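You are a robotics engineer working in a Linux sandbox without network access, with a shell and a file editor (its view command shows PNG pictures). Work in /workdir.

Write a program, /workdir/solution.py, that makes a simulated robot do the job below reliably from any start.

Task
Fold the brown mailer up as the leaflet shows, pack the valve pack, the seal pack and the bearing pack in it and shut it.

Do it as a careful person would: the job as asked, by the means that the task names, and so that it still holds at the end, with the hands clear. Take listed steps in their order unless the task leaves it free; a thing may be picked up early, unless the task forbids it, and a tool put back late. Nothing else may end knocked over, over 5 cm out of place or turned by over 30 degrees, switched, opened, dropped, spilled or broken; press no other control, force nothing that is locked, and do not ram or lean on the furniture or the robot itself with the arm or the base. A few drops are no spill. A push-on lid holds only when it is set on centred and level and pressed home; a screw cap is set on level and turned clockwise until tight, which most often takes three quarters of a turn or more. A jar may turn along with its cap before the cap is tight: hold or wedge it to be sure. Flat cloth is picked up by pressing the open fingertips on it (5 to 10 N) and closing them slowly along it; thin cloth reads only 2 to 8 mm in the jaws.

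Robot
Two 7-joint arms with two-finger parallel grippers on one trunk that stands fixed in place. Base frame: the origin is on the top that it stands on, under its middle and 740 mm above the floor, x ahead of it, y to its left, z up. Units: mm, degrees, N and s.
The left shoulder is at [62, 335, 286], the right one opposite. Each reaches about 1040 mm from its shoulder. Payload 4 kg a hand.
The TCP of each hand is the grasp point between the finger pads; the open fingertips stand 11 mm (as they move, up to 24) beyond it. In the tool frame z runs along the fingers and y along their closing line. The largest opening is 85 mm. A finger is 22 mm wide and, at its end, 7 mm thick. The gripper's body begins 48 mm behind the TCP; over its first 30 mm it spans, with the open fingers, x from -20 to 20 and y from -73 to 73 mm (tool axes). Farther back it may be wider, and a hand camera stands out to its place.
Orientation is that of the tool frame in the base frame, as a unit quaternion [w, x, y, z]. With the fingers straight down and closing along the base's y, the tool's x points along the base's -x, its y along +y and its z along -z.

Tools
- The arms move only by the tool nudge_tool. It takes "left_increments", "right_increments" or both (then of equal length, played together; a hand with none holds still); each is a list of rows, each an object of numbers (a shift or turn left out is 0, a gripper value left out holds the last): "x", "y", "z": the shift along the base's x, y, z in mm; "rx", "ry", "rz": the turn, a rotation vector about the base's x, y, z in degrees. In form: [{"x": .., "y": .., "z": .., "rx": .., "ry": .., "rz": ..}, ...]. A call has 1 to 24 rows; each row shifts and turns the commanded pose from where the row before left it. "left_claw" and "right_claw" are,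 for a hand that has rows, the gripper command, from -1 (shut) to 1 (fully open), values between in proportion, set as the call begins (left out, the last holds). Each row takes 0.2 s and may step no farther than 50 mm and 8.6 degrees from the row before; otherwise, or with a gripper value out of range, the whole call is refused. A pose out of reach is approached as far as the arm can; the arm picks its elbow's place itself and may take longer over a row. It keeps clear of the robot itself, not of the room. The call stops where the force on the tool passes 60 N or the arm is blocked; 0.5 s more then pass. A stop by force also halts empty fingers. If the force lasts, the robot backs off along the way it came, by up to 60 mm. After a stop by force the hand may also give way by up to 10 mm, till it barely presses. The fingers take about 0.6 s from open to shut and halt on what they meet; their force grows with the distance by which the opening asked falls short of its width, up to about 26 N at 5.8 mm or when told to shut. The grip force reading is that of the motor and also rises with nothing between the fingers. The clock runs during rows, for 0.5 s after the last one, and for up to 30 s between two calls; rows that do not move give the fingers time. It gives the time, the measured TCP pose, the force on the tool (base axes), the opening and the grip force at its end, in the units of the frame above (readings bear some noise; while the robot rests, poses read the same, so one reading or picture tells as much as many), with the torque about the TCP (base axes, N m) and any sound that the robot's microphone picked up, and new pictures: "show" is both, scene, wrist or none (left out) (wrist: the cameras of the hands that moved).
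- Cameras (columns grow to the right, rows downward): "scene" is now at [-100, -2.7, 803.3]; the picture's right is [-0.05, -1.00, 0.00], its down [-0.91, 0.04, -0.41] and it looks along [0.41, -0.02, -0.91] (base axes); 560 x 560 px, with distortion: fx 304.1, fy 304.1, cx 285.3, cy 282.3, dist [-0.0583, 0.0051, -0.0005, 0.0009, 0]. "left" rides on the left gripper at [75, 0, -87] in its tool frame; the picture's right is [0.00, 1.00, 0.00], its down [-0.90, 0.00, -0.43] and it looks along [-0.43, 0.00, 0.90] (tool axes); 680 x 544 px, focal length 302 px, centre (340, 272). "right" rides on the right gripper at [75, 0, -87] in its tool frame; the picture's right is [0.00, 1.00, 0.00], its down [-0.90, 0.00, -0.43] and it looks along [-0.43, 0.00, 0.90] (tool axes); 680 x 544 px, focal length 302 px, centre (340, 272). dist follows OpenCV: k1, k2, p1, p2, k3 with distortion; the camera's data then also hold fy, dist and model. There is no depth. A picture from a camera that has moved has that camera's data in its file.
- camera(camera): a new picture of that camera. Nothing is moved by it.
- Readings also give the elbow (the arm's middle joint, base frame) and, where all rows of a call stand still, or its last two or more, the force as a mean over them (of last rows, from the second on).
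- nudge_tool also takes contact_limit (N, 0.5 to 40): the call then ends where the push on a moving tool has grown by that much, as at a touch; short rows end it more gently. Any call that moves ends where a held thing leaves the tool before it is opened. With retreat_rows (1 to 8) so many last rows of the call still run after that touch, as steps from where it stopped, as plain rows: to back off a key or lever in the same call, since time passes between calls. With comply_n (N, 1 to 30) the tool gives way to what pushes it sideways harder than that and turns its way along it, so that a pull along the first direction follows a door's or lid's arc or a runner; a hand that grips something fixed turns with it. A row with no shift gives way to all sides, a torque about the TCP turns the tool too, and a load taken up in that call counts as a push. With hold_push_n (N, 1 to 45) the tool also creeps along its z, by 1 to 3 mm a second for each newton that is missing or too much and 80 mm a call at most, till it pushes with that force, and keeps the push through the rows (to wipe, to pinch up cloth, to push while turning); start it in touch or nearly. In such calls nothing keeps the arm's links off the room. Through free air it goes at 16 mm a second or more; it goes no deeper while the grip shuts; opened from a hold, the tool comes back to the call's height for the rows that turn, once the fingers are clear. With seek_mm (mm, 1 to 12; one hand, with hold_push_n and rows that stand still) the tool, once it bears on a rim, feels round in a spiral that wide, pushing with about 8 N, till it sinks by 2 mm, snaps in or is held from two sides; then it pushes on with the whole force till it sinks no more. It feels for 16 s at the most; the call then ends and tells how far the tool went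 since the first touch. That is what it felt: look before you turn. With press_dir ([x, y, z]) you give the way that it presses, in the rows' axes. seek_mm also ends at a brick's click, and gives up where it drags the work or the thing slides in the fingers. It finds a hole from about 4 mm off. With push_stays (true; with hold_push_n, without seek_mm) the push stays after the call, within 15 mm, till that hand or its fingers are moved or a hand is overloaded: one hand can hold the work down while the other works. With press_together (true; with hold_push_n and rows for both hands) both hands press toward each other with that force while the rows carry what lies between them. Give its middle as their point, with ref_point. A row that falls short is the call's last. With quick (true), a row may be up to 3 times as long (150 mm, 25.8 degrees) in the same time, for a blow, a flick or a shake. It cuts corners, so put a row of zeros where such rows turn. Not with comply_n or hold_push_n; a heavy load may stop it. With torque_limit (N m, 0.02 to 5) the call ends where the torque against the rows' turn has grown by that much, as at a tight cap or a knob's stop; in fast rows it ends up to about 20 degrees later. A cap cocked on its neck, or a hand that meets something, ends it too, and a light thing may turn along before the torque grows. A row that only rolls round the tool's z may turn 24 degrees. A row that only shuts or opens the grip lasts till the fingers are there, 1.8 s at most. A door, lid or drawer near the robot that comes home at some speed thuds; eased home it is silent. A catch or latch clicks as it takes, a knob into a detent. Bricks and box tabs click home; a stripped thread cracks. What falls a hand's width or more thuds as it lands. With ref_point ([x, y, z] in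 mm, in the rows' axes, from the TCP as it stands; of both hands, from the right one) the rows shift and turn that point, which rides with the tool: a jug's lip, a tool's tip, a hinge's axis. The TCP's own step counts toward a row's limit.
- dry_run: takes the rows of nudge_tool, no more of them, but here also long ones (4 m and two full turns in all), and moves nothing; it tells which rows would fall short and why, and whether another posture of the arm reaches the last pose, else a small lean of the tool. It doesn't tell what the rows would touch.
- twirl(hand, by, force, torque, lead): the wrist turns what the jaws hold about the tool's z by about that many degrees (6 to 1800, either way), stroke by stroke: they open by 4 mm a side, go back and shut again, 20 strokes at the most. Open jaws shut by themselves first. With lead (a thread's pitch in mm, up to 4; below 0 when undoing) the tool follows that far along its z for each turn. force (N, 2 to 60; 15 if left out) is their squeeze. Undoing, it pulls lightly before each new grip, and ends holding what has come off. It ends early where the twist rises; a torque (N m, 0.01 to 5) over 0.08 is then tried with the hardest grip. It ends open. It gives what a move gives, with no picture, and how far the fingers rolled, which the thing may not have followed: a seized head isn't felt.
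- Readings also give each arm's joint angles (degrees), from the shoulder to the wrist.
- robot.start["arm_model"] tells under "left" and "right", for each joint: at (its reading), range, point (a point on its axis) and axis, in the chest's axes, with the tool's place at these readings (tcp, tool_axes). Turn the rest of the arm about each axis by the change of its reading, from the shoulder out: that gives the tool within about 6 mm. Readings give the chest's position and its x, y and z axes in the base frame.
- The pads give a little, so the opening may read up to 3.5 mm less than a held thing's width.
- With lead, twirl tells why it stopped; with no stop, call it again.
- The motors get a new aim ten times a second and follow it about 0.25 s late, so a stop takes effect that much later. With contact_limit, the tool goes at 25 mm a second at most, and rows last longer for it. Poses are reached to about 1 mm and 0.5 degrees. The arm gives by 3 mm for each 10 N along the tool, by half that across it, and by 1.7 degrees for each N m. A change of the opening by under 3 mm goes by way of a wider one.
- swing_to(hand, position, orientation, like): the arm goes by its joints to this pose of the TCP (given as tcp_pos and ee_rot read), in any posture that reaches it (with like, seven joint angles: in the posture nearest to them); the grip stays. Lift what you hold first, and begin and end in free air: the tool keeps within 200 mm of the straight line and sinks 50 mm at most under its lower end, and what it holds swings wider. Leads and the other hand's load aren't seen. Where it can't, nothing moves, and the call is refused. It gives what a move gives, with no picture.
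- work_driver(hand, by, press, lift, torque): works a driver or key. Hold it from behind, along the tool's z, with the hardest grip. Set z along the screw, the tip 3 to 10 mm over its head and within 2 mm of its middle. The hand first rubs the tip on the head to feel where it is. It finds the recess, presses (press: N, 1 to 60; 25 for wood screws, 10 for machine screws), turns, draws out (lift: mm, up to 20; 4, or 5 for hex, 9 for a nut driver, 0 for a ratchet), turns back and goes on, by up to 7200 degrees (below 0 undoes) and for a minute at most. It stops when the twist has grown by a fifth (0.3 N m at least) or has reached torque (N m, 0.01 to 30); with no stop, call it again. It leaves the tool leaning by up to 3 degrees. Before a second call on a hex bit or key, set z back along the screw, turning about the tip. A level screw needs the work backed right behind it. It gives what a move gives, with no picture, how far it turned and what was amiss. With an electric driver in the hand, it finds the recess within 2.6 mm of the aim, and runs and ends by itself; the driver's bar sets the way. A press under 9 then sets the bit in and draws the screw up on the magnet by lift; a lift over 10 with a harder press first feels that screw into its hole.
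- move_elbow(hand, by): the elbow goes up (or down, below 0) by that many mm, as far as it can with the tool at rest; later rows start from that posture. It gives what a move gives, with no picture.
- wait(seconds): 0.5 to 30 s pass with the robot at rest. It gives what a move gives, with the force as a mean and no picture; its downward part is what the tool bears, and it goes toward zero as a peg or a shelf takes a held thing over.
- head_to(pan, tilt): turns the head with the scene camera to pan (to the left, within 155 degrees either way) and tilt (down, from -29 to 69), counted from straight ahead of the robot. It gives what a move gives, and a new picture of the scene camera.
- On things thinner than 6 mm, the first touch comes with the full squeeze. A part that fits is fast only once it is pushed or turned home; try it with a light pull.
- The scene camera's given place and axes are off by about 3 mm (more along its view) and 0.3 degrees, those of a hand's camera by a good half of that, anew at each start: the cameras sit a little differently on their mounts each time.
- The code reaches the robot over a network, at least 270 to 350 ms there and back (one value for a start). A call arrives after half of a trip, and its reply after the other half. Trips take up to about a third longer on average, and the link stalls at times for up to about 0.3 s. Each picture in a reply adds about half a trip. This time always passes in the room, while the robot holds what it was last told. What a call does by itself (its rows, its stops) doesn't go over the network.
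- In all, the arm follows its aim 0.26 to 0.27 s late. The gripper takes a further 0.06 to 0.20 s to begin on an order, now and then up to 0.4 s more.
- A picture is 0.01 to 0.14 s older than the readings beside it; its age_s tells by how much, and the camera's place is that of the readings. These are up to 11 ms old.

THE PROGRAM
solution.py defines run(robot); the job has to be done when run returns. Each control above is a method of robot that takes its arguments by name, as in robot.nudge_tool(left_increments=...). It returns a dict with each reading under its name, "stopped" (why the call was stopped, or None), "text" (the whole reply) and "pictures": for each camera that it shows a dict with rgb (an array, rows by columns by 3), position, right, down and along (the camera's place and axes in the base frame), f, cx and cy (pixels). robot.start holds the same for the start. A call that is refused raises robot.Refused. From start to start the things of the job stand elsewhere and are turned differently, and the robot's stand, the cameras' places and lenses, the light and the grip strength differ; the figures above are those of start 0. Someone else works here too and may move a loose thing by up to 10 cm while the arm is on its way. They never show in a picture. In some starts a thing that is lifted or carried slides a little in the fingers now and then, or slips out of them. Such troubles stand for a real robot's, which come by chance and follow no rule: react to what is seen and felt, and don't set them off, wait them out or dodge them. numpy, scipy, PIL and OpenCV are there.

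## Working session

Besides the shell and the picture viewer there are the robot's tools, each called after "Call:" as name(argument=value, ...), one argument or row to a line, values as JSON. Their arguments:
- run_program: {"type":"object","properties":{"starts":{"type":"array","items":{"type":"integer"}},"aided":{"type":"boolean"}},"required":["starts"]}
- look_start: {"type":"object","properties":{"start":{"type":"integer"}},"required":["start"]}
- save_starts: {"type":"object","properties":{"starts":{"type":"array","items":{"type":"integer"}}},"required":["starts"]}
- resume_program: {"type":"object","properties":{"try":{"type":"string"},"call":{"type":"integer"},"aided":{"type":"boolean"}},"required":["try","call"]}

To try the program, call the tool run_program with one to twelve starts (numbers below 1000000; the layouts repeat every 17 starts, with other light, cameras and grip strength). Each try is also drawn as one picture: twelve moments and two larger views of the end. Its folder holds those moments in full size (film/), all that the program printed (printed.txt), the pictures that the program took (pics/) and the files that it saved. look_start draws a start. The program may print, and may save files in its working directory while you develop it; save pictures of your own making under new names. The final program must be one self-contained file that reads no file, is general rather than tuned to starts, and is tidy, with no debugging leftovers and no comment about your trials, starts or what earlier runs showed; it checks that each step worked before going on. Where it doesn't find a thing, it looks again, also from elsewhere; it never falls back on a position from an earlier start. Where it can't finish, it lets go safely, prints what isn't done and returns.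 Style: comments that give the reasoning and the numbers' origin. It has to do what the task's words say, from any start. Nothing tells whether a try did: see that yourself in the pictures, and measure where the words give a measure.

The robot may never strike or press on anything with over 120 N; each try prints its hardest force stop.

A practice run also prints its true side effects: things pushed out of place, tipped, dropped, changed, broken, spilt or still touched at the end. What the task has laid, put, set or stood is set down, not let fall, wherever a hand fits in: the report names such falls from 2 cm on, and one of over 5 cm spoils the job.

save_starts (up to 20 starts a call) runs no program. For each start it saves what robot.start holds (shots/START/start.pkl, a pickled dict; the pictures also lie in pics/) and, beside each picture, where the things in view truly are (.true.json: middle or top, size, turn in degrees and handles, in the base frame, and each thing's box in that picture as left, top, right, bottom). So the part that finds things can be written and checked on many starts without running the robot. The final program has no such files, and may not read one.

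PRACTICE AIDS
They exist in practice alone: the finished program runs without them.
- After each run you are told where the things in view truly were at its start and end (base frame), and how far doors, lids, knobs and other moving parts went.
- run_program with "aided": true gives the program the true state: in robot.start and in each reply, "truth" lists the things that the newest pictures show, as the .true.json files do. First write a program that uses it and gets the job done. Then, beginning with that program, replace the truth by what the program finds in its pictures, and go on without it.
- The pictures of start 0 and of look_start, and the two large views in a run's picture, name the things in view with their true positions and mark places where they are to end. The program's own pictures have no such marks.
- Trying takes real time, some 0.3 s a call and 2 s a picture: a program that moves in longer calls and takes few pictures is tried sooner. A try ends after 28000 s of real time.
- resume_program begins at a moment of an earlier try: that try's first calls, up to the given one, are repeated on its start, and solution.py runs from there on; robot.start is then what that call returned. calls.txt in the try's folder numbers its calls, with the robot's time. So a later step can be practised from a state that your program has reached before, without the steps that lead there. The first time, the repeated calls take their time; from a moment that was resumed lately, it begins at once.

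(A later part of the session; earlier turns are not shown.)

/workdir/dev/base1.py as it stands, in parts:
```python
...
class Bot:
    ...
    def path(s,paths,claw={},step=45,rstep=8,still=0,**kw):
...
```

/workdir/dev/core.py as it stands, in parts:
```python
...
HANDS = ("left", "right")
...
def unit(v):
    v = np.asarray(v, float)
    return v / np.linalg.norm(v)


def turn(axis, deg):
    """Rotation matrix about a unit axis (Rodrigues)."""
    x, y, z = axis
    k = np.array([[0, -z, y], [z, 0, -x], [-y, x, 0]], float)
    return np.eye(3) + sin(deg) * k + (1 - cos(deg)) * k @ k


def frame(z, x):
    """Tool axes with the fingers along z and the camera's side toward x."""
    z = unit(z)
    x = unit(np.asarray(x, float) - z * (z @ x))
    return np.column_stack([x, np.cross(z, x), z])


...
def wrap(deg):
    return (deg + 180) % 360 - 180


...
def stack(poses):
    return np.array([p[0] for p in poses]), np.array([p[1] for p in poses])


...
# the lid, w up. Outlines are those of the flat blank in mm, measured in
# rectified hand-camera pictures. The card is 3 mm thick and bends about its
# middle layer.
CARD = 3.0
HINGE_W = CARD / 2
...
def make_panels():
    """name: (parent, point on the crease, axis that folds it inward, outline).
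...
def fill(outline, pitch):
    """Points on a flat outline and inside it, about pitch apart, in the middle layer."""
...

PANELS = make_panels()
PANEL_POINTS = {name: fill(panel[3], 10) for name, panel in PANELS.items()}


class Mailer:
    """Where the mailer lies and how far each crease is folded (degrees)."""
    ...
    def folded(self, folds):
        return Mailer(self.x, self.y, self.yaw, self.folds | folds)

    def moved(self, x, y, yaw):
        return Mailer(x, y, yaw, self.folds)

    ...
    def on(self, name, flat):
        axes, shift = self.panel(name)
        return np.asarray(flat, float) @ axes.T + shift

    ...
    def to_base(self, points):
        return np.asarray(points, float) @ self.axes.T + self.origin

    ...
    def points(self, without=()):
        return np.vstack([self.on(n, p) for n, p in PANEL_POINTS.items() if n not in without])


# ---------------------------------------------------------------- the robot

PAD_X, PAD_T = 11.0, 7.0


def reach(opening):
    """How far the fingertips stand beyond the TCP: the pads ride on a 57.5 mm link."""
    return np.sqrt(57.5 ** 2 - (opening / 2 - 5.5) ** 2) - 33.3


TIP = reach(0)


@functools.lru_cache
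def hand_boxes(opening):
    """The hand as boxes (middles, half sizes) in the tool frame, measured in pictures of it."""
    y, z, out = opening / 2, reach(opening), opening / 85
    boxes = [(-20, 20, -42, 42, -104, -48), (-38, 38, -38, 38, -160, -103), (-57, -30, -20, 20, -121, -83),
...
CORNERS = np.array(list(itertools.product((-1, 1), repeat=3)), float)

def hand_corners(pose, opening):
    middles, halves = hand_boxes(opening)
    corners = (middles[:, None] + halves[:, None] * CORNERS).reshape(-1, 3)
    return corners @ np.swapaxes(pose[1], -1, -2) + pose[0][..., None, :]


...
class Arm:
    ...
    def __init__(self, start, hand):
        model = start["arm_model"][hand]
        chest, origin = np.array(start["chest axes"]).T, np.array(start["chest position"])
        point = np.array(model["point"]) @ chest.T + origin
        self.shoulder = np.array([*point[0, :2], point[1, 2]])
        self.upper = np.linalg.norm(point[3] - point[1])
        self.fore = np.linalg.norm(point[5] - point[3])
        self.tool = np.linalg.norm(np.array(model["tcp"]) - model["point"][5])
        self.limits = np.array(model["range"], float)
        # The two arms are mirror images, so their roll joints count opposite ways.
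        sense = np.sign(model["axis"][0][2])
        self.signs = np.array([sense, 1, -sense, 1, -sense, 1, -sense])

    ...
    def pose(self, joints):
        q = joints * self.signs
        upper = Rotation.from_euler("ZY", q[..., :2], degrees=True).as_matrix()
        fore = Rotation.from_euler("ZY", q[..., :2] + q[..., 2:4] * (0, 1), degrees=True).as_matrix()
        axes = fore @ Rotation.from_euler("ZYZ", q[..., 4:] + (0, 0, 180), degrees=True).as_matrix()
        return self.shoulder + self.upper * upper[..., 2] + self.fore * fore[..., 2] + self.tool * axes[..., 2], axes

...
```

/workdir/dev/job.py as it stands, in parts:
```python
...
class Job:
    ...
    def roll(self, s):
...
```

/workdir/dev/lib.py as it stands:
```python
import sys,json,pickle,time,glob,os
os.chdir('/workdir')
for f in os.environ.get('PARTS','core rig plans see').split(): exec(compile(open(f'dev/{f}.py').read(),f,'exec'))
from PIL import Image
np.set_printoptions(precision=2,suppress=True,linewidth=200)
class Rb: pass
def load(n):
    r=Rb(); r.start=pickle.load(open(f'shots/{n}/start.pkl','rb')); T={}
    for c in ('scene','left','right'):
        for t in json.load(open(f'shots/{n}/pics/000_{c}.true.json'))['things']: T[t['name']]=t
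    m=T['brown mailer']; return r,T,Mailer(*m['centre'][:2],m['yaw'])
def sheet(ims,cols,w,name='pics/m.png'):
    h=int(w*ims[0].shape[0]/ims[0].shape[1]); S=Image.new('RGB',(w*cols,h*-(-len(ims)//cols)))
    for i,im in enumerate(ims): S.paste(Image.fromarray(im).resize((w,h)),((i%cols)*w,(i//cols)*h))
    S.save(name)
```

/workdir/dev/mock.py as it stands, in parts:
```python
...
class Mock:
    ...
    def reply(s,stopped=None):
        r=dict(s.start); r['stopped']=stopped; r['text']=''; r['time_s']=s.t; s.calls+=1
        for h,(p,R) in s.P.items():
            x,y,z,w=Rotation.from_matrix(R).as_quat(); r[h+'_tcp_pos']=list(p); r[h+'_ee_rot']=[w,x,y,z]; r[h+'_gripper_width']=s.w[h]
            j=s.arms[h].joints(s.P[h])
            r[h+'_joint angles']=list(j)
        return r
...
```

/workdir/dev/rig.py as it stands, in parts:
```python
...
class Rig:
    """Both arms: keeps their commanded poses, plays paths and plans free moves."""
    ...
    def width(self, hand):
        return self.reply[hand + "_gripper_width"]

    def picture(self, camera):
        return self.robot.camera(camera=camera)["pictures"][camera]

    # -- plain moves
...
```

View /workdir/pics/m.png

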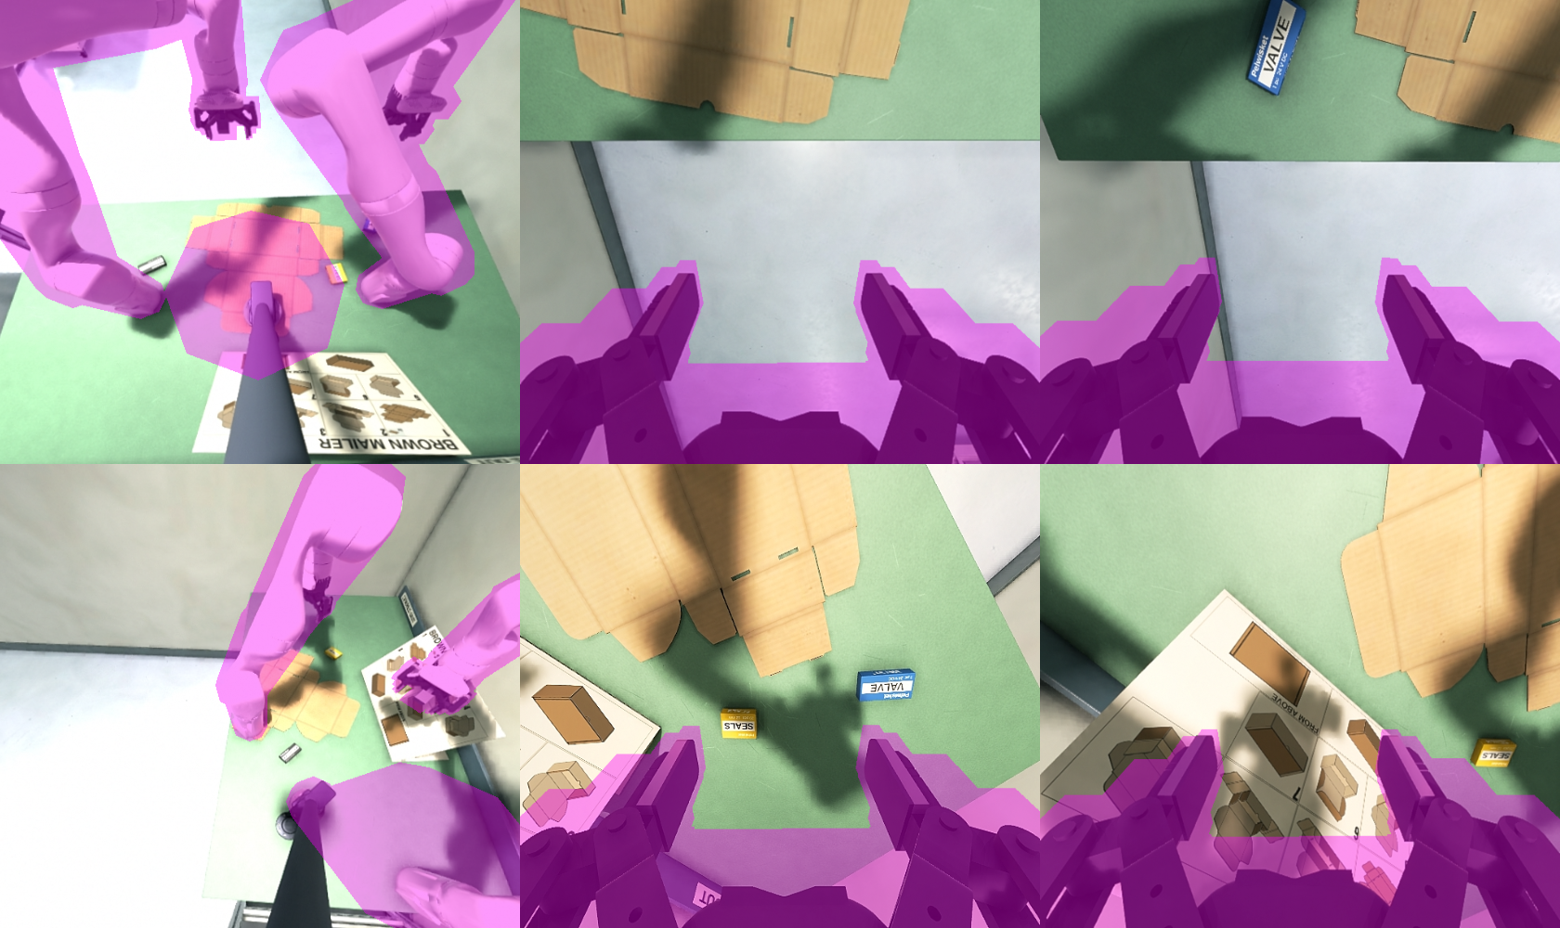

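```bash
cd /workdir && cat > dev/see.py <<'E'

# ------------------------------------------------------------------ seeing

CAMERA_NAMES = ("scene", *HANDS)
ROUND = np.array([unit(p) for p in itertools.product((-1, 0, 1), repeat=3) if any(p)])


def disc(radius):
    return cv2.getStructuringElement(cv2.MORPH_ELLIPSE, (2 * radius + 1,) * 2)


def opened(mask, radius):
    return cv2.morphologyEx(mask.astype(np.uint8), cv2.MORPH_OPEN, disc(radius))


def grown(mask, radius):
    return cv2.dilate(mask.astype(np.uint8), disc(radius)) > 0


def robot_parts(rig, camera):
    """The robot as convex sets of points, a little too big, without the parts behind this camera."""
    links = [((-50, 0, 0), (15, 0, 90), 62), ((0, 0, 100), (-160, 0, 750), 33)]
    parts = []
    for hand in HANDS:
        joints = rig.joint_places(hand)
        chain = [joints[0] * (1, 1, 0), *joints[1:]]
        links += list(zip(chain, chain[1:], (62, 72, 68, 66, 56, 54)))[:4 if hand == camera else 6]
        corners = hand_corners(rig.pose(hand), float(round(rig.width(hand))), 2.5).reshape(-1, 8, 3)
        parts += [corners[0], *corners[7 if hand == camera else 1:]]
    return parts + [np.vstack([a + r * ROUND, b + r * ROUND]) for a, b, r in links]


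class View:
    """A picture without lens distortion, and what its pixels show by their colour."""

    def __init__(self, camera, picture, parts, mount, level):
        self.camera, self.rgb = camera, picture["rgb"]
        self.focal = np.array([picture["f"], picture.get("fy", picture["f"])])
        self.centre = np.array([picture["cx"], picture["cy"]]) - 0.5
        self.given = np.array(picture["position"], float), np.column_stack([picture[k] for k in ("right", "down", "along")])
        self.remount(mount)
        if "dist" in picture:
            lens = np.vstack([np.column_stack([np.diag(self.focal), self.centre]), W])
            self.rgb = cv2.undistort(self.rgb, lens, np.array(picture["dist"], float))
        red, green, blue = np.moveaxis(cv2.GaussianBlur(self.rgb.astype(np.float32), (0, 0), 0.8), -1, 0)
        # Shares of the whole light stay the same in the arms' shadows. In warmth the
        # card reads 0.15 to 0.28, by the camera's cast (level), and white 0.2 less.
        self.light = red + green + blue + 20
        self.warm, self.green, self.blue = ((3 * c + 20 - self.light) / self.light for c in (red, green, blue))
        self.level = level
        self.card = self.warm > level - 0.1
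        self.table = (self.green > 0.075) & (green > red + 3) & (green > blue + 3)
        self.robot = self.drawn([cv2.convexHull(self.project(p).astype(np.float32))
                                 for p in parts if (self.local(p)[:, 2] > 15).any()]) > 0
        self.hidden = grown(opened(self.robot & ~self.card & ~self.table & (abs(self.blue) < 0.2), 1), 3)

    def remount(self, mount):
        """Correct the camera's given place by a shift (mm) and a turn (degrees) in its own axes."""
        place, axes = self.given
        self.place, self.axes = place + axes @ mount[:3], axes @ Rotation.from_rotvec(mount[3:], degrees=True).as_matrix()

    def local(self, points):
        return (points - self.place) @ self.axes

    def project(self, points):
        local = self.local(points)
        return local[..., :2] / np.maximum(local[..., 2:], 8) * self.focal + self.centre

    def drawn(self, polygons):
        mask = np.zeros(self.rgb.shape[:2], np.uint8)
        for polygon in polygons:
            cv2.fillPoly(mask, [(np.clip(polygon, -8000, 8000) * 8).round().astype(np.int32)], 1, shift=3)
        return mask

    def sample(self, image, pixels, outside=0):
        pixels = pixels.astype(np.float32)
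        return cv2.remap(image.astype(np.float32), pixels[..., 0], pixels[..., 1], cv2.INTER_LINEAR, borderValue=outside)

    def silhouette(self, box):
        return self.drawn([self.project(face) for face in box.faces()])

    def agreement(self, box):
        """Card less anything else that shows inside the mailer's outline, in square mm."""
        inside = (self.silhouette(box) > 0) & ~self.hidden
        scale = max(np.linalg.norm(box.origin - self.place), 250) / self.focal[0]
        return (2 * np.count_nonzero(inside & self.card) - np.count_nonzero(inside)) * scale ** 2

    def edges(self, box, mm):
        """Where the card's edge shows within so many mm of the mailer's outline.

        For each point of the outline that it is found at: the point, its
        panel, the way that moves it outward in the picture, and how far out
        the edge lies (mm)."""
        points, along, normal, panel = box.rims()
        local = self.local(points)
        scale = np.maximum(local[:, 2], 1) / self.focal[0]
        across = (self.project(points + along) - self.project(points)) @ [[0, -1], [1, 0]]
        across /= np.linalg.norm(across, axis=1, keepdims=True) + 1e-9
        points, normal, panel, local, scale = (np.concatenate([a, a]) for a in (points, normal, panel, local, scale))
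        across = np.concatenate([across, -across])
        way = np.column_stack([across, -(across * local[:, :2]).sum(1) / np.maximum(local[:, 2], 1)]) @ self.axes.T
        points = points + HINGE_W * normal * np.sign((normal * way).sum(1, keepdims=True))
        pixels = self.project(points)
        covered = self.sample(self.silhouette(box), pixels[:, None] + across[:, None] * [[-3], [2.2], [4], [7]], 1) > 0.3
        keep = covered[:, 0] & ~covered[:, 1:].any(1) & (local[:, 2] > 50)
        points, panel, way, scale, pixels, across = (a[keep] for a in (points, panel, way, scale, pixels, across))
        if not keep.any():
            return points, panel, way, scale, scale
        steps = np.arange(-44, 45)
        line = pixels[:, None] + across[:, None] * steps[:, None]
        warm, hidden = self.sample(self.warm, line), self.sample(self.hidden, line, 1)
        inner, outer = (sum(np.roll(warm, s * k, 1) for k in (2, 3)) / 2 for s in (1, -1))
        found = ((inner > self.level - 0.1) & (outer < self.level - 0.11) & (inner - outer > 0.08)
                 & (sum(np.roll(hidden, k, 1) for k in (-3, 0, 3)) < 0.1)
                 & (abs(steps) <= np.clip(mm / scale, 2, 40)[:, None]))
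        rise = np.roll(warm, 1, 1) - np.roll(warm, -1, 1)
        found &= (rise >= np.roll(rise, 1, 1)) & (rise >= np.roll(rise, -1, 1))
        best = np.argmin(np.where(found, abs(steps), 99), 1)
        # Blur mixes the colours in proportion, so the card's share summed across the edge places it within a pixel.
        near = np.take_along_axis(self.sample(self.warm * self.light, line), np.clip(best[:, None] + np.arange(-3, 4), 0, 88), 1)
        share = np.clip((near - near[:, -1:]) / np.maximum(near[:, :1] - near[:, -1:], 1), 0, 1)
        out = (steps[best] + share.sum(1) - 3.5) * scale
        return tuple(a[found.any(1)] for a in (points, panel, way, out, scale))


# How far off the cameras' given places and axes are (mm, degrees), as the robot's maker states.
MOUNT_SPREAD = np.array([(2.5, 2.5, 4, 0.25, 0.25, 0.25)] + [(1.4, 1.4, 2, 0.14, 0.14, 0.14)] * 2).ravel()


class Eyes:
    """Takes pictures and fits the mailer's outline to them."""

    def __init__(self, rig):
        self.rig = rig
        self.mounts = np.zeros((3, 6))
        self.levels = dict.fromkeys(CAMERA_NAMES, 0.2)

    def view(self, camera, picture=None):
        picture = picture or self.rig.picture(camera)
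        return View(camera, picture, robot_parts(self.rig, camera), self.mounts[CAMERA_NAMES.index(camera)], self.levels[camera])

    def fit(self, views, guess, loose=None, far=12.0, calibrate=False):
        """The mailer that best fits the card's edges, the spread of its place and folds, and the share of edges that fit.

        loose tells for folds by how many degrees they may be off; far does so
        for the place, in mm. Gauss-Newton steps, each on the edges that lie
        nearest to the last outline, within an ever narrower band."""
        loose = loose or {}
        spread = np.array([far, far, far / 2.5, *loose.values(), *MOUNT_SPREAD[:18 * calibrate]])
        moves = np.array([[name in line_of(panel) for name in loose] for panel in PANELS]).reshape(len(PANELS), -1)
        change, box = np.zeros(len(spread)), guess
        for band in np.geomspace(max(far, *(min(1.2 * a, 16) for a in (0, *loose.values()))) * 1.6, 2.5, 9):
            stiffness, pull, misfits = np.diag(spread ** -2.0), -change / spread ** 2, []
            for view in views:
                points, panel, way, out, scale = view.edges(box, band)
                turning = lambda axis, about: np.radians((np.cross(axis, points - about) * way).sum(1))
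                columns = [way[:, 0], way[:, 1], turning(W, box.origin)]
                columns += [turning(*box.crease(name)) * moves[panel, k] for k, name in enumerate(loose)]
                for camera in CAMERA_NAMES * calibrate:
                    own = -1.0 * (camera == view.camera)
                    columns += [own * way @ a for a in view.axes.T] + [own * turning(a, view.place) for a in view.axes.T]
                slopes = np.column_stack(columns)
                # An edge is good to half a pixel and the outline to 0.7 mm; neighbours err alike, so count one in four.
                noise = np.hypot(0.7, scale / 2)
                weights = 0.25 / noise ** 2 / (1 + (out / np.maximum(band / 3, noise)) ** 2)
                stiffness += slopes.T @ (slopes * weights[:, None])
                pull += slopes.T @ (out * weights)
                misfits.append(abs(out) / noise)
            change += np.linalg.solve(stiffness, pull)
            box = guess.moved(guess.x + change[0], guess.y + change[1], guess.yaw + change[2]).folded(
                {name: guess.folds[name] + angle for name, angle in zip(loose, change[3:])})
            if calibrate:
                self.mounts = change[-18:].reshape(3, 6).copy()
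                for view in views:
                    view.remount(self.mounts[CAMERA_NAMES.index(view.camera)])
        left = np.sqrt(np.diag(np.linalg.inv(stiffness)))
        return box, dict(zip(("x", "y", "yaw", *loose), left)), np.count_nonzero(np.concatenate(misfits) < 1.5)

    def learn_colours(self, views, box):
        for camera in CAMERA_NAMES:
            warmth = np.concatenate([[]] + [view.warm[(view.silhouette(box) > 0) & ~view.hidden] for view in views if view.camera == camera])
            if len(warmth) > 2000:
                self.levels[camera] = float(np.median(warmth))


# ---------------------------------------------------------------- the room
# Maps look straight down on the table, in cells of 4 mm; rows run along x.

CELL = 4.0
MAP_FROM = np.array([-900.0, -1300.0])
MAP = MAP_FROM + CELL * np.moveaxis(np.mgrid[:550, :650], 0, -1)


def mapped(views, what, height=0.0):
    """For each cell, in how many views it shows what(view)."""
    points = np.dstack([MAP, np.full(MAP.shape[:2], height)])
    return sum(view.sample(what(view), view.project(points)) for view in views)


def cells(points):
    """Points of the base frame as (column, row) of the maps."""
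    return ((np.asarray(points)[..., :2] - MAP_FROM) / CELL)[..., ::-1]


def painted(polygons):
    mask = np.zeros(MAP.shape[:2], np.uint8)
    for polygon in polygons:
        cv2.fillPoly(mask, [(cells(polygon) * 8).round().astype(np.int32)], 1, shift=3)
    return mask


def blobs(mask, least):
    """The places of the cells of each patch of at least so many square mm, the largest first."""
    _, labels, stats, _ = cv2.connectedComponentsWithStats(mask.astype(np.uint8))
    areas = stats[1:, cv2.CC_STAT_AREA] * CELL ** 2
    return [MAP[labels == k + 1] for k in np.argsort(-areas) if areas[k] >= least]


class Rectangle:
    """The least rectangle round points on the table; its first axis is the long one."""

    def __init__(self, points):
        middle, size, angle = cv2.minAreaRect(np.asarray(points, np.float32))
        self.middle, self.half = np.array(middle), np.sort(size)[::-1] / 2
        self.yaw = angle + 90 * (size[1] > size[0])
        self.axes = turn(W, self.yaw)[:2, :2]

    def local(self, points):
        return (np.asarray(points)[..., :2] - self.middle) @ self.axes

    def inside(self, points):
        """How far inside the points lie."""
        return (self.half - abs(self.local(points))).min(-1)


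def find_blank(views, table):
    """The flat blank's place to a few mm: where its outline takes in most card and least else."""
    votes = mapped(views, lambda view: np.where(view.hidden, 0, 2.0 * view.card - 1), CARD)
    votes = (np.clip(votes, -1, 1) * np.where(table.inside(MAP) > -60, 1, 0)).astype(np.float32)
    best, half = (0, None), 85
    for yaw in range(0, 360, 4):
        box = Mailer(*(MAP_FROM + half * CELL), yaw)
        shape = painted(box.faces())[:2 * half + 1, :2 * half + 1].astype(np.float32)
        _, score, _, (column, row) = cv2.minMaxLoc(cv2.matchTemplate(votes, shape, cv2.TM_CCORR))
        best = max(best, (score / shape.sum(), Mailer(*MAP[row + half, column + half], yaw)), key=lambda item: item[0])
    return best[1] if best[0] > 0.3 else None
E
python3 - <<'E'
c=open('/workdir/dev/core.py').read()
c=c.replace('''PANELS = make_panels()
PANEL_POINTS = {name: fill(panel[3], 10) for name, panel in PANELS.items()}
''','''def rim(outline, pitch):
    """Points along a flat outline, clear of its corners, and the way along it at each."""
    ring = np.column_stack([outline, np.full(len(outline), HINGE_W)])
    sides = [(a, b - a, int(np.linalg.norm(b - a) / pitch)) for a, b in zip(ring, np.roll(ring, -1, 0))]
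    return np.array([(a + side * (k + 0.5) / n, unit(side)) for a, side, n in sides for k in range(n)]).swapaxes(0, 1)


PANELS = make_panels()
PANEL_POINTS = {name: fill(panel[3], 10) for name, panel in PANELS.items()}
PANEL_RIMS = {name: rim(panel[3], 6) for name, panel in PANELS.items()}


def line_of(name):
    """A panel and those that it hangs on."""
    return [name, *line_of(PANELS[name][0])] if name else []
''')
c=c.replace('''        return np.vstack([self.on(n, p) for n, p in PANEL_POINTS.items() if n not in without])
''','''        return np.vstack([self.on(n, p) for n, p in PANEL_POINTS.items() if n not in without])

    def faces(self):
        """Both faces of every panel as outlines in the base frame."""
        return [self.to_base(self.on(name, [(*corner, w) for corner in panel[3]]))
                for name, panel in PANELS.items() for w in (0, CARD)]

    def rims(self):
        """Points on all panels' rims in the base frame, with the way along the rim, the panel's normal and its number."""
        rows = []
        for k, (name, (points, along)) in enumerate(PANEL_RIMS.items()):
            axes = self.axes @ self.panel(name)[0]
            rows.append((self.to_base(self.on(name, points)), along @ axes.T, axes[:, 2] + 0 * along, np.full(len(along), k)))
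        return map(np.concatenate, zip(*rows))

    def crease(self, name):
        """A crease's axis and a point on it, in the base frame."""
        _, at, axis, _ = PANELS[name]
        return self.axes @ self.panel(name)[0] @ axis, self.to_base(self.on(name, (*at, HINGE_W)))
''')
c=c.replace('''def hand_corners(pose, opening):
    middles, halves = hand_boxes(opening)
    corners = (middles[:, None] + halves[:, None] * CORNERS).reshape(-1, 3)''','''def hand_corners(pose, opening, spare=0.0):
    middles, halves = hand_boxes(opening)
    corners = (middles[:, None] + (halves[:, None] + spare) * CORNERS).reshape(-1, 3)''')
open('/workdir/dev/core.py','w').write(c)
r=open('/workdir/dev/rig.py').read()
r=r.replace('''    def picture(self, camera):
        return self.robot.camera(camera=camera)["pictures"][camera]
''','''    def joint_places(self, hand):
        start = self.robot.start
        model = start["arm_model"][hand]
        points, axes = np.array(model["point"], float), np.array(model["axis"], float)
        for k, angle in enumerate(np.subtract(self.reply[hand + "_joint angles"], model["at"])):
            spin = turn(unit(axes[k]), angle)
            points[k:], axes[k:] = (points[k:] - points[k]) @ spin.T + points[k], axes[k:] @ spin.T
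        return points @ np.array(start["chest axes"]) + start["chest position"]

    def picture(self, camera):
        return self.robot.camera(camera=camera)["pictures"][camera]
''')
open('/workdir/dev/rig.py','w').write(r)
E
cat > dev/v1.py <<'E'
exec(open('/workdir/dev/lib.py').read())
ims=[];E=[]
for n in range(17):
    r,T,M=load(n); rig=Rig(r); eyes=Eyes(rig); t=time.time()
    vs=[eyes.view(c,r.start['pictures'][c]) for c in CAMERA_NAMES]
    g=opened(mapped(vs,lambda v:v.table)>0.5,3); tab=Rectangle(np.vstack(blobs(g,15000)))
    b=find_blank(vs,tab); t1=time.time()-t
    eyes.learn_colours(vs,b); vs=[eyes.view(c,r.start['pictures'][c]) for c in CAMERA_NAMES]
    d=lambda b:np.array([b.x-M.x,b.y-M.y,wrap(b.yaw-M.yaw)])
    singles=[d(eyes.fit([v],M,far=6)[0]) for v in vs]
    f,sp,k=eyes.fit(vs,b,calibrate=True); E.append([d(f),*singles])
    print(n,'tab',tab.half*2,round(tab.yaw),'coarse',d(b).round(),'fit',d(f),np.array(list(sp.values())),k,'|',*[s.round(1) for s in singles],'t %.1f %.1f'%(t1,time.time()-t-t1))
    if n in (5,12):
      for v in vs:
        im=v.rgb.copy(); im[v.hidden]=im[v.hidden]*.6+(100,0,100); p,_,way,out,sc=v.edges(f,3)
        for q,o in zip(v.project(p),out): cv2.circle(im,tuple(q.round().astype(int).tolist()),1,(255,0,0) if o>1 else (0,0,255) if o<-1 else (0,0,0),-1)
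        ims.append(cv2.resize(im,(600,520)))
E=np.array(E); print('mean',E.mean(0),'rms',np.sqrt((E**2).mean(0)))
sheet(ims,3,560)
E
python3 dev/v1.py
```

```text
0 tab [1619.72 1396.96] 180 coarse [-2. -3. -1.] fit [0.89 1.61 0.62] [1.2  1.22 0.11] 348 | [-0.8  1.   1. ] [0.  1.7 0.6] [1.7 3.5 0.4] t 2.4 0.7
1 tab [1420.97  804.92] 90 coarse [-2. -2. -1.] fit [-0.64 -0.71 -0.52] [1.18 1.16 0.11] 390 | [-1.1 -2.5 -0.7] [-1.4 -0.3 -0.5] [ 0.  -0.6 -0.5] t 2.2 0.9
2 tab [1809.64 1479.03] 172 coarse [2. 8. 1.] fit [0.14 1.82 0.1 ] [1.29 1.3  0.14] 345 | [2.8 5.6 0.1] [0.4 2.6 0.2] [-1.3 -0.4  0.1] t 1.8 0.8
3 tab [1416.  792.] 90 coarse [-1.  7.  1.] fit [ 0.31 -1.69  0.31] [1.25 1.2  0.14] 312 | [1.4 4.8 0. ] [ 1.1 -2.5  0.3] [-1.  -2.2  0.6] t 1.9 0.7
4 tab [1541.62 1412.05] 0 coarse [5. 0. 0.] fit [ 2.02  1.41 -0.31] [1.23 1.22 0.12] 353 | [ 8.1 -0.5 -0.7] [ 3.  -0.6 -0.3] [ 0.   2.2 -0. ] t 1.8 0.7
5 tab [1506.11 1298.29] 88 coarse [-1. -2.  0.] fit [-1.14 -1.55 -0.09] [1.23 1.13 0.11] 393 | [-0.2 -6.9 -0.2] [-0.4  1.3 -0.5] [-1.4 -1.  -0. ] t 1.7 0.8
6 tab [1396.96  796.58] 91 coarse [ 0. -2.  0.] fit [ 0.05 -0.75  0.28] [1.21 1.3  0.13] 368 | [ 3.  -2.7  0.5] [-2.4 -0.3  0.1] [2.1 0.3 0.2] t 1.6 0.6
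7 tab [1481.16 1371.29] 37 coarse [-2.  5.  2.] fit [1.47 2.77 0.59] [1.38 1.53 0.14] 308 | [-0.8  1.8  0.7] [1.7 0.6 0.6] [2.3 3.3 0.4] t 1.9 0.7
8 tab [1400.  804.] 90 coarse [2. 9. 2.] fit [-1.38  1.18  0.25] [1.22 1.21 0.11] 392 | [4.2 4.6 0.1] [-3.3  0.4  0.3] [-0.4  1.3  0.2] t 1.8 0.8
9 tab [1627.66 1399.2 ] 176 coarse [-1. -6. -1.] fit [-3.26  1.5   0.29] [1.33 1.42 0.2 ] 289 | [ 2.1 -1.6  0.1] [-5.3 -0.4  0.4] [-3.2  4.5  0.4] t 1.9 0.6
10 tab [1468. 1256.] 90 coarse [-1. -3.  1.] fit [ 0.52 -2.44  0.12] [1.22 1.35 0.13] 394 | [-3.6  2.   0.2] [ 0.9 -3.1  0.1] [ 1.1 -2.5 -0.2] t 2.0 1.0
11 tab [1460.  792.] 90 coarse [-1. -1. -1.] fit [ 1.02  1.   -0.04] [1.3  1.26 0.15] 286 | [-0.8  0.6 -0.2] [ 1.6  1.8 -0.2] [-0.1  0.5  0.3] t 1.8 0.6
12 tab [1409.97  786.  ] 91 coarse [ 3. -2. -1.] fit [1.47 1.31 0.08] [1.25 1.28 0.13] 355 | [ 5.5 -1.8  0.4] [ 0.   0.5 -0.1] [ 2.5  3.9 -0.1] t 2.0 0.8
13 tab [1390.17  798.23] 45 coarse [ 0. -1. -1.] fit [ 1.93  0.08 -0.43] [1.22 1.11 0.12] 379 | [-1.3 -6.1 -0.5] [ 2.1 -0.7 -0.4] [ 2.7 -1.1 -0.4] t 1.9 0.7
14 tab [1868. 1672.] 90 coarse [-1.  2.  1.] fit [-1.14 -0.78 -0.64] [1.52 1.55 0.18] 280 | [-0.1 -0.1 -0.6] [-0.3 -1.9 -0.6] [-1.8  1.5 -0.6] t 1.8 0.6
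15 tab [1405.53  792.04] 90 coarse [-5. -5.  0.] fit [-1.57 -1.44 -0.01] [1.26 1.23 0.11] 412 | [-4.2 -2.8 -0.2] [-4.2 -1.4  0.1] [ 1.2 -1.6 -0.1] t 1.9 0.7
16 tab [1408.  792.] 90 coarse [-1.  2.  2.] fit [ 0.62 -0.1   0.53] [1.19 1.13 0.12] 387 | [-3.1  1.   0.4] [-1.  -0.1  0.7] [ 2.7 -1.   0.4] t 2.0 0.9
mean [[ 0.08  0.19  0.07]
 [ 0.65 -0.21  0.02]
 [-0.43 -0.15  0.05]
 [ 0.42  0.62  0.05]] rms [[1.39 1.47 0.37]
 [3.29 3.42 0.47]
 [2.26 1.48 0.4 ]
 [1.79 2.23 0.33]]
```

View /workdir/pics/m.png

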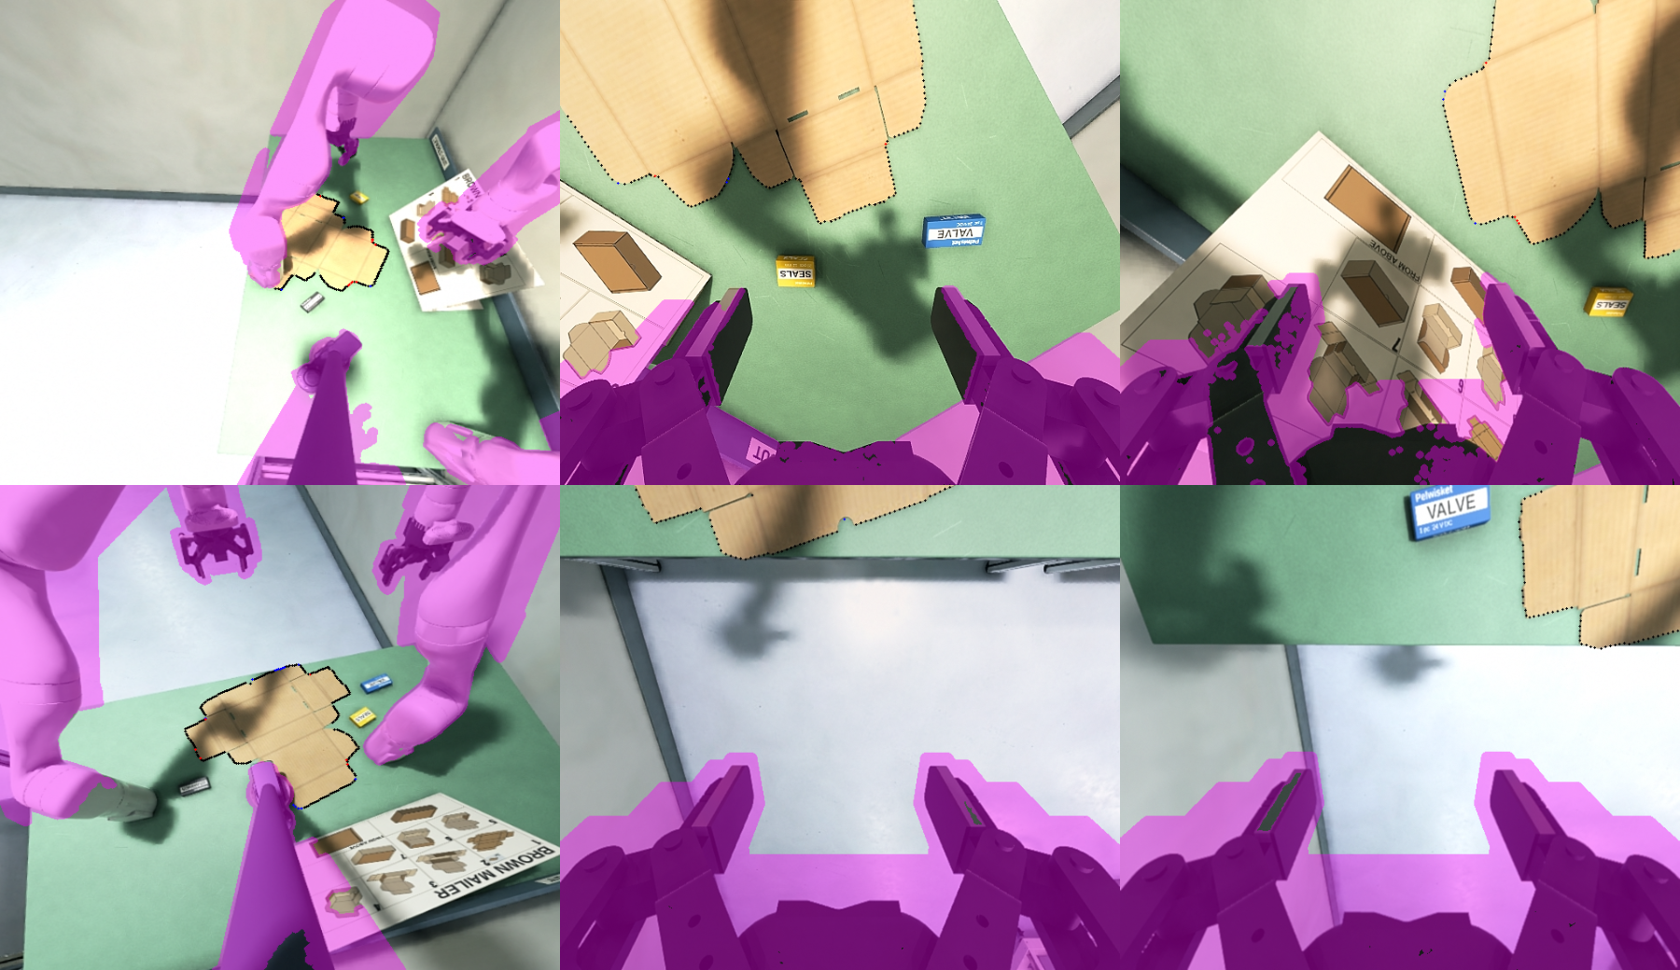

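```bash
cd /workdir && python3 - <<'E'
s=open('dev/see.py').read()
s=s.replace('''        self.hidden = grown(opened(self.robot & ~self.card & ~self.table & (abs(self.blue) < 0.2), 1), 3)
''','''        # The table tints the robot a little, so only strong colours count as seen past it.
        past = (self.card | self.table & (self.green > 0.11) | (self.blue > 0.25)) & (self.light > 150)
        self.hidden = grown(opened(self.robot & ~past, 1), 3)
''')
s+='''

def find_table(views):
    green = blobs(opened(mapped(views, lambda view: view.table & ~view.robot) > 0.5, 4), 15000)
    return Rectangle(np.vstack(green)) if green else None


def find_standing(views, table, box):
    """The map's cells that the leaflet stands on or hides: what is on the table, big, and neither table nor mailer."""
    other = mapped(views, lambda view: ~view.table & ~view.robot & (view.light > 200)) > mapped(views, lambda view: view.table & ~view.hidden) + 0.5
    pale = mapped(views, lambda view: view.card & ~view.robot) > 0.5
    other = opened(other & (table.inside(MAP) > 8) & ~grown(painted(box.faces()), 3), 7)
    # Glare can bleach the table too, but only the leaflet has brown drawings on it.
    patches = [p for p in blobs(other, 5000) if pale[tuple(np.int32(cells(p)).T[::-1])].sum() * CELL ** 2 > 500]
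    return painted([cv2.convexHull(np.vstack(patches).astype(np.float32))[:, 0]] if patches else [])
'''
open('dev/see.py','w').write(s)
E
cat > dev/v2.py <<'E'
exec(open('/workdir/dev/lib.py').read())
ims=[]
for n in range(17):
    r,T,M=load(n); rig=Rig(r); eyes=Eyes(rig)
    f=f'runs/046_start{n}/views.pkl'
    pics=[x['pictures']['scene'] for x in pickle.load(open(f,'rb'))] if os.path.exists(f) else [r.start['pictures']['scene']]
    vs=[eyes.view('scene',p) for p in pics]; hs=[eyes.view(c,r.start['pictures'][c]) for c in HANDS]
    tab=find_table(vs); st=find_standing(vs,tab,M)
    im=np.dstack([mapped(vs[:1],lambda v:v.rgb[...,k]) for k in range(3)]).astype('u1'); im[st>0]=im[st>0]*.5+(120,0,0); im[abs(tab.inside(MAP))<5]=(255,255,0)
    if 'leaflet' in T:
        t=T['leaflet']; a,b=t['size'][:2]; R=turn(W,t['yaw']); cv2.polylines(im,[cells([t['centre']+R@(s*a/2,q*b/2,0) for s,q in((1,1),(1,-1),(-1,-1),(-1,1))]).astype('i4')],True,(0,0,255),2)
    ims.append(np.ascontiguousarray(im[::-1,::-1][60:460,40:580])); print(n,(tab.half*2).round(),round(tab.yaw),end=' | ')
sheet(ims,5,330)
E
python3 dev/v2.py
```

```text
0 [1396.  787.] 90 | 1 [1420.  804.] 90 | 2 [1398.  744.] 90 | 3 [1430.  799.] 90 | 4 [1408.  796.] 90 | 5 [1418.  801.] 44 | 6 [1404.  803.] 90 | 7 [1374.  790.] 98 | 8 [1400.  800.] 90 | 9 [1398.  748.] 86 | 10 [1396.  796.] 90 | 11 [1400.  796.] 90 | 12 [1411.  745.] 91 | 13 [1408.  798.] 44 | 14 [1415.  802.] 89 | 15 [1401.  784.] 90 | 16 [1501.  702.] 81 | 
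```

View /workdir/pics/m.png

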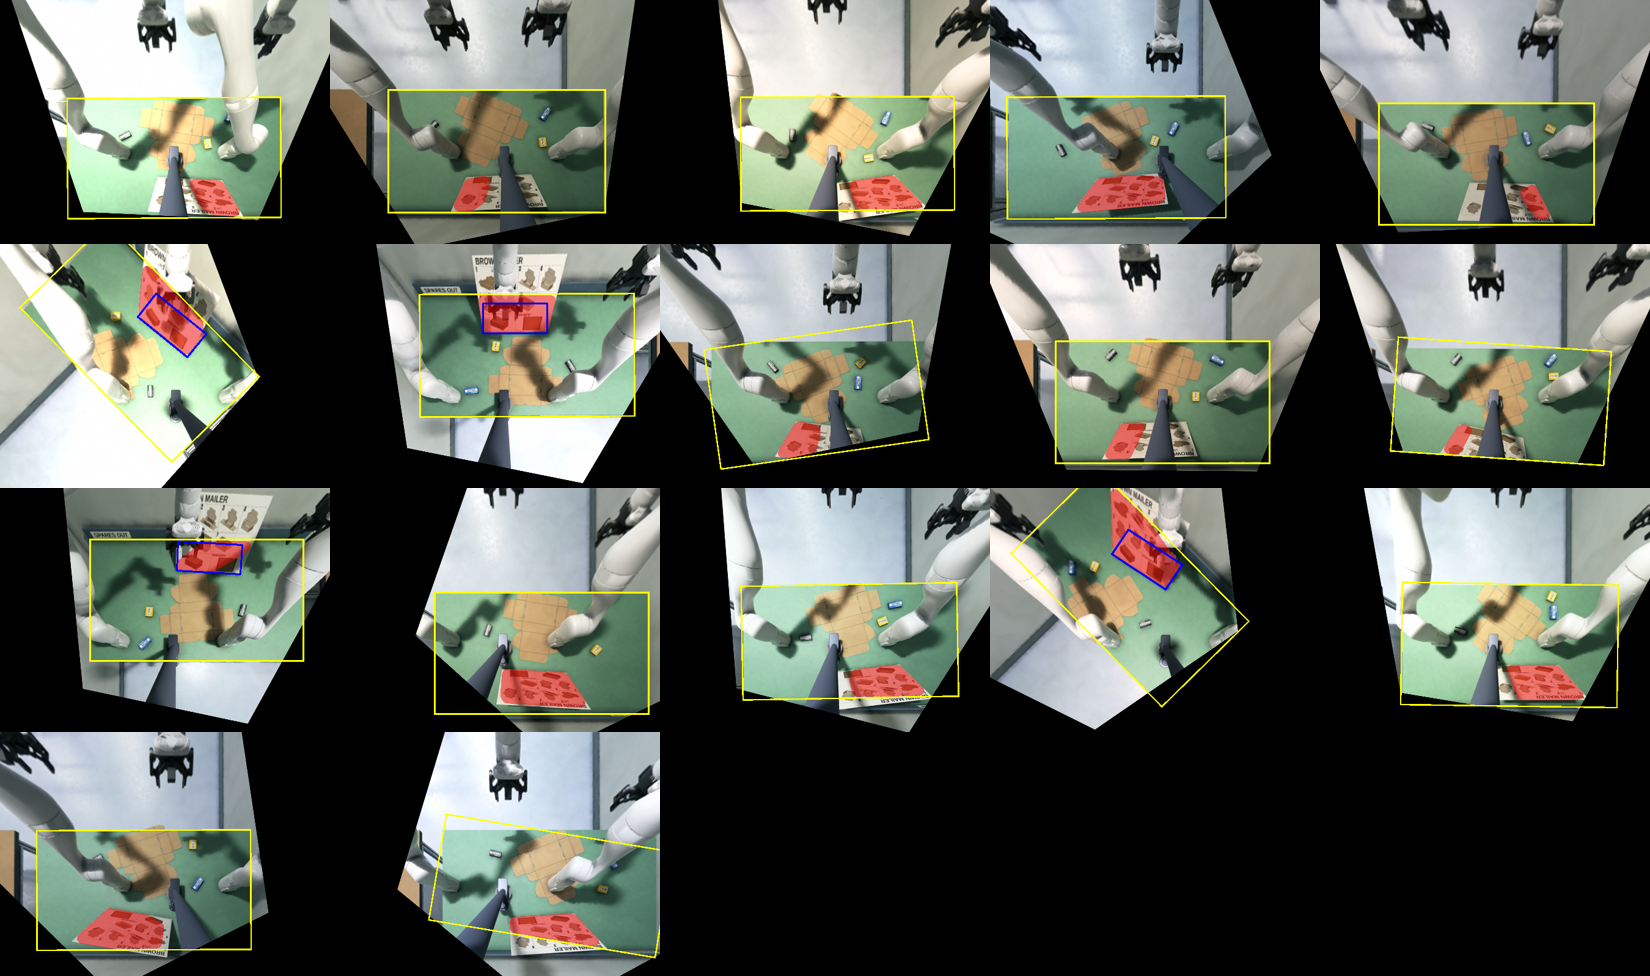

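```bash
cd /workdir && python3 - <<'E'
s=open('dev/see.py').read()
s=s.replace('''        self.card = self.warm > level - 0.1
        self.table = (self.green > 0.075) & (green > red + 3) & (green > blue + 3)
''','''        self.yellow = (self.blue < -0.4) & (self.green > 0.13)
        self.card = (self.warm > level - 0.1) & ~self.yellow
        self.table = (self.green > 0.075) & (green > red + 3) & (green > blue + 3) & ~self.yellow
''').replace("past = (self.card | self.table","past = (self.card | self.yellow | self.table")
s+='''

# --------------------------------------------------------------- the packs

PACK_SIZES = {"valve pack": (85, 40, 20), "seal pack": (60, 45, 17), "bearing pack": (75, 35, 17)}


class Pack(collections.namedtuple("Pack", "x y yaw size base")):
    """A pack as it lies: size is its length, width and height that way up, base the height that it lies on."""

    def corners(self, spare=0.0):
        middle = (self.x, self.y, self.base + self.size[2] / 2)
        return CORNERS * (np.divide(self.size, 2) + (spare, spare, 0)) @ turn(W, self.yaw).T + middle

    def points(self):
        grid = np.stack(np.meshgrid(*(np.linspace(-a / 2, a / 2, 2 + int(a / 10)) for a in self.size)), -1).reshape(-1, 3)
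        return grid @ turn(W, self.yaw).T + (self.x, self.y, self.base + self.size[2] / 2)


def likeness(view, name):
    """How much each pixel looks like this pack: its own colour counts fully, its white label less."""
    blue = (view.blue > 0.2) & ~view.table
    plain = ~(blue | view.yellow | view.card | view.table)
    dark = plain & (view.light < 0.6 * np.median(view.light[view.table | view.card]))
    own = {"valve pack": blue, "seal pack": view.yellow, "bearing pack": dark}[name]
    return np.where(view.hidden, 0, np.where(own, 1, np.where(plain, 0.5, -1))).astype(np.float32), own


def fit_pack(views, name, seeds, base=0.0):
    """The pack near one of the seeds whose outline takes in most of its colours, and how sure that is (0 to 1)."""
    looks = [(view, *likeness(view, name)) for view in views]

    def sums(pack, spare=0.0):
        """Likeness, own colour and visible area inside the outline, summed over the views."""
        total = np.zeros(3)
        for view, like, own in looks:
            outline = view.project(pack.corners(spare))
            low, high = np.clip(np.int32([outline.min(0), outline.max(0) + 2]), 0, like.shape[::-1])
            if (high > low).all() and view.local(pack.corners())[:, 2].min() > 40:
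                window = slice(low[1], high[1]), slice(low[0], high[0])
                mask = np.zeros(like[window].shape, np.uint8)
                cv2.fillConvexPoly(mask, cv2.convexHull(np.int32((outline - low) * 8)), 255, cv2.LINE_AA, 3)
                total += [(mask * image[window]).sum(dtype=float) for image in (like, own, ~view.hidden)]
        return total

    def climb(pack, steps):
        best = sums(pack)[0]
        for step in steps:
            for _ in range(8):
                moves = [pack._replace(**{key: getattr(pack, key) + s * step * (1 + (key == "yaw"))})
                         for key in ("x", "y", "yaw") for s in (1, -1)]
                scores = [sums(move)[0] for move in moves]
                if max(scores) <= best:
                    break
                best, pack = max(scores), moves[np.argmax(scores)]
        return pack

    def sureness(pack):
        """Its colours must fill the outline and end there."""
        (like, own, seen), around = sums(pack), sums(pack, 7)
        ring = (around[0] - like) / max(around[2] - seen, 1)
        return (like / max(seen, 1) - 0.6 * (1 + ring) / 2) * min(6 * own / max(seen, 1), 1) * min(seen / (150 * 255), 1)

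    length, width, height = PACK_SIZES[name]
    found = []
    for x, y in seeds:
        # A pack that has slipped from the hand may have come to lie on its side.
        for size, odds in (((length, width, height), 1), ((length, height, width), 0.85), ((width, height, length), 0.7)):
            tries = [Pack(x, y, yaw, size, base) for yaw in range(0, 180, 20)]
            if sums(tries[0], 15)[1] > 10 * 255:
                pack = climb(max(tries, key=lambda pack: sums(pack)[0]), (8, 4, 2))
                found.append((sureness(pack) * odds, pack))
    sure, pack = max(found, key=lambda item: item[0], default=(0, None))
    return (climb(pack, (1, 0.5)), sure) if sure > 0.3 else (None, sure)


def pack_seeds(views, free):
    """Middles of small patches on the free part of the table that are neither table nor card."""
    seeds = []
    for view in views:
        other = mapped([view], lambda view: ~view.table & ~view.card & ~view.hidden, 15) > 0.5
        for patch in blobs(opened(other & free, 2), 500):
            if len(patch) * CELL ** 2 < 12000 and all(np.linalg.norm(patch.mean(0) - seed) > 20 for seed in seeds):
                seeds.append(patch.mean(0))
    return seeds
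'''
open('dev/see.py','w').write(s)
E
cat > dev/v3.py <<'E'
exec(open('/workdir/dev/lib.py').read())
for n in range(17):
    r,T,M=load(n); rig=Rig(r); eyes=Eyes(rig); t=time.time()
    f=f'runs/046_start{n}/views.pkl'
    pics=[x['pictures']['scene'] for x in pickle.load(open(f,'rb'))] if os.path.exists(f) else [r.start['pictures']['scene']]
    mk=lambda:[eyes.view('scene',p) for p in pics]+[eyes.view(c,r.start['pictures'][c]) for c in HANDS]
    eyes.learn_colours(mk(),M); vs=mk()
    tab=find_table(vs[:-2]); st=find_standing(vs[:-2],tab,M)
    seeds=pack_seeds(vs,(tab.inside(MAP)>10)&~grown(st,5)); line=f'{n} {len(seeds)}'
    for name in PACK_SIZES:
        p,sure=fit_pack(vs,name,seeds); q=T.get(name)
        line+=f' | {name[:4]} {sure:.2f} '+(str(np.array([p.x-q['centre'][0],p.y-q['centre'][1],(p.yaw-q['yaw']+90)%180-90]).round())+' SIDE'*(p.size!=PACK_SIZES[name]) if p and q else f'found={p and np.round(p[:2])} true={q and q["centre"][:2]}')
    print(line,'t%.1f'%(time.time()-t))
E
python3 dev/v3.py
```

```text
0 5 | valv 0.68 [1. 1. 0.] | seal 0.05 found=None true=[110.0, -218.0] | bear 0.11 found=None true=[166.0, 316.0] t1.4
1 3 | valv 0.69 [-1. -2.  0.] | seal 0.31 [-2. -3.  2.] | bear -0.01 found=None true=[226.0, 462.0] t1.1
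2 3 | valv 0.63 [-3. -2.  0.] | seal 0.06 found=None true=[16.0, -231.0] | bear 0.32 [4. 1. 1.] SIDE t1.1
3 10 | valv 0.63 [ 1. -2.  0.] | seal 0.00 found=None true=[130.0, 55.0] | bear 0.26 found=None true=[66.0, 654.0] t6.1
4 4 | valv 0.62 [ 5. -4. -1.] | seal 0.00 found=None true=[201.0, -358.0] | bear 0.47 [-1. -0. -1.] t1.1
5 15 | valv 0.66 [0. 2. 0.] | seal 0.23 found=None true=[574.0, 382.0] | bear 0.47 [ 334. -507.   39.] t9.2
6 7 | valv 0.59 [ 2. -2. -2.] | seal 0.34 [-2.  1.  2.] | bear 0.44 [509. 654. -88.] t5.3
7 6 | valv 0.68 [1. 1. 1.] | seal 0.36 [3. 3. 0.] | bear 0.16 found=None true=[249.0, 392.0] t1.7
8 4 | valv 0.69 [-1. -0.  0.] | seal 0.00 found=None true=[51.0, -211.0] | bear 0.10 found=None true=[319.0, 338.0] t1.7
9 5 | valv 0.63 [-4.  1.  0.] | seal 0.00 found=None true=[184.0, -382.0] | bear 0.12 found=None true=[291.0, 244.0] t1.2
10 7 | valv 0.65 [-4.  1.  1.] | seal 0.28 found=None true=[245.0, 156.0] | bear 0.18 found=None true=[254.0, -447.0] t4.8
11 1 | valv 0.00 found=None true=[247.0, -588.0] | seal 0.00 found=None true=[-7.0, -600.0] | bear 0.01 found=None true=[121.0, 103.0] t1.6
12 2 | valv 0.63 [1. 2. 0.] | seal 0.00 found=None true=[171.0, -310.0] | bear 0.31 [ 3. -5.  6.] SIDE t0.9
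13 14 | valv 0.65 [ 2. -2. -1.] | seal -0.07 found=None true=[533.0, 455.0] | bear 0.41 [1057.  300.   16.] t9.5
14 4 | valv 0.71 [-3. -1.  0.] | seal 0.00 found=None true=[339.0, -372.0] | bear 0.33 [-1.  1. -1.] SIDE t1.6
15 2 | valv 0.66 [-4. -5.  0.] | seal 0.34 [ 2. -3. -1.] | bear -0.00 found=None true=[224.0, 497.0] t1.2
16 4 | valv 0.75 [ 4. -0.  0.] | seal 0.00 found=None true=[29.0, -637.0] | bear 0.43 [-3.  1.  1.] t1.6
```

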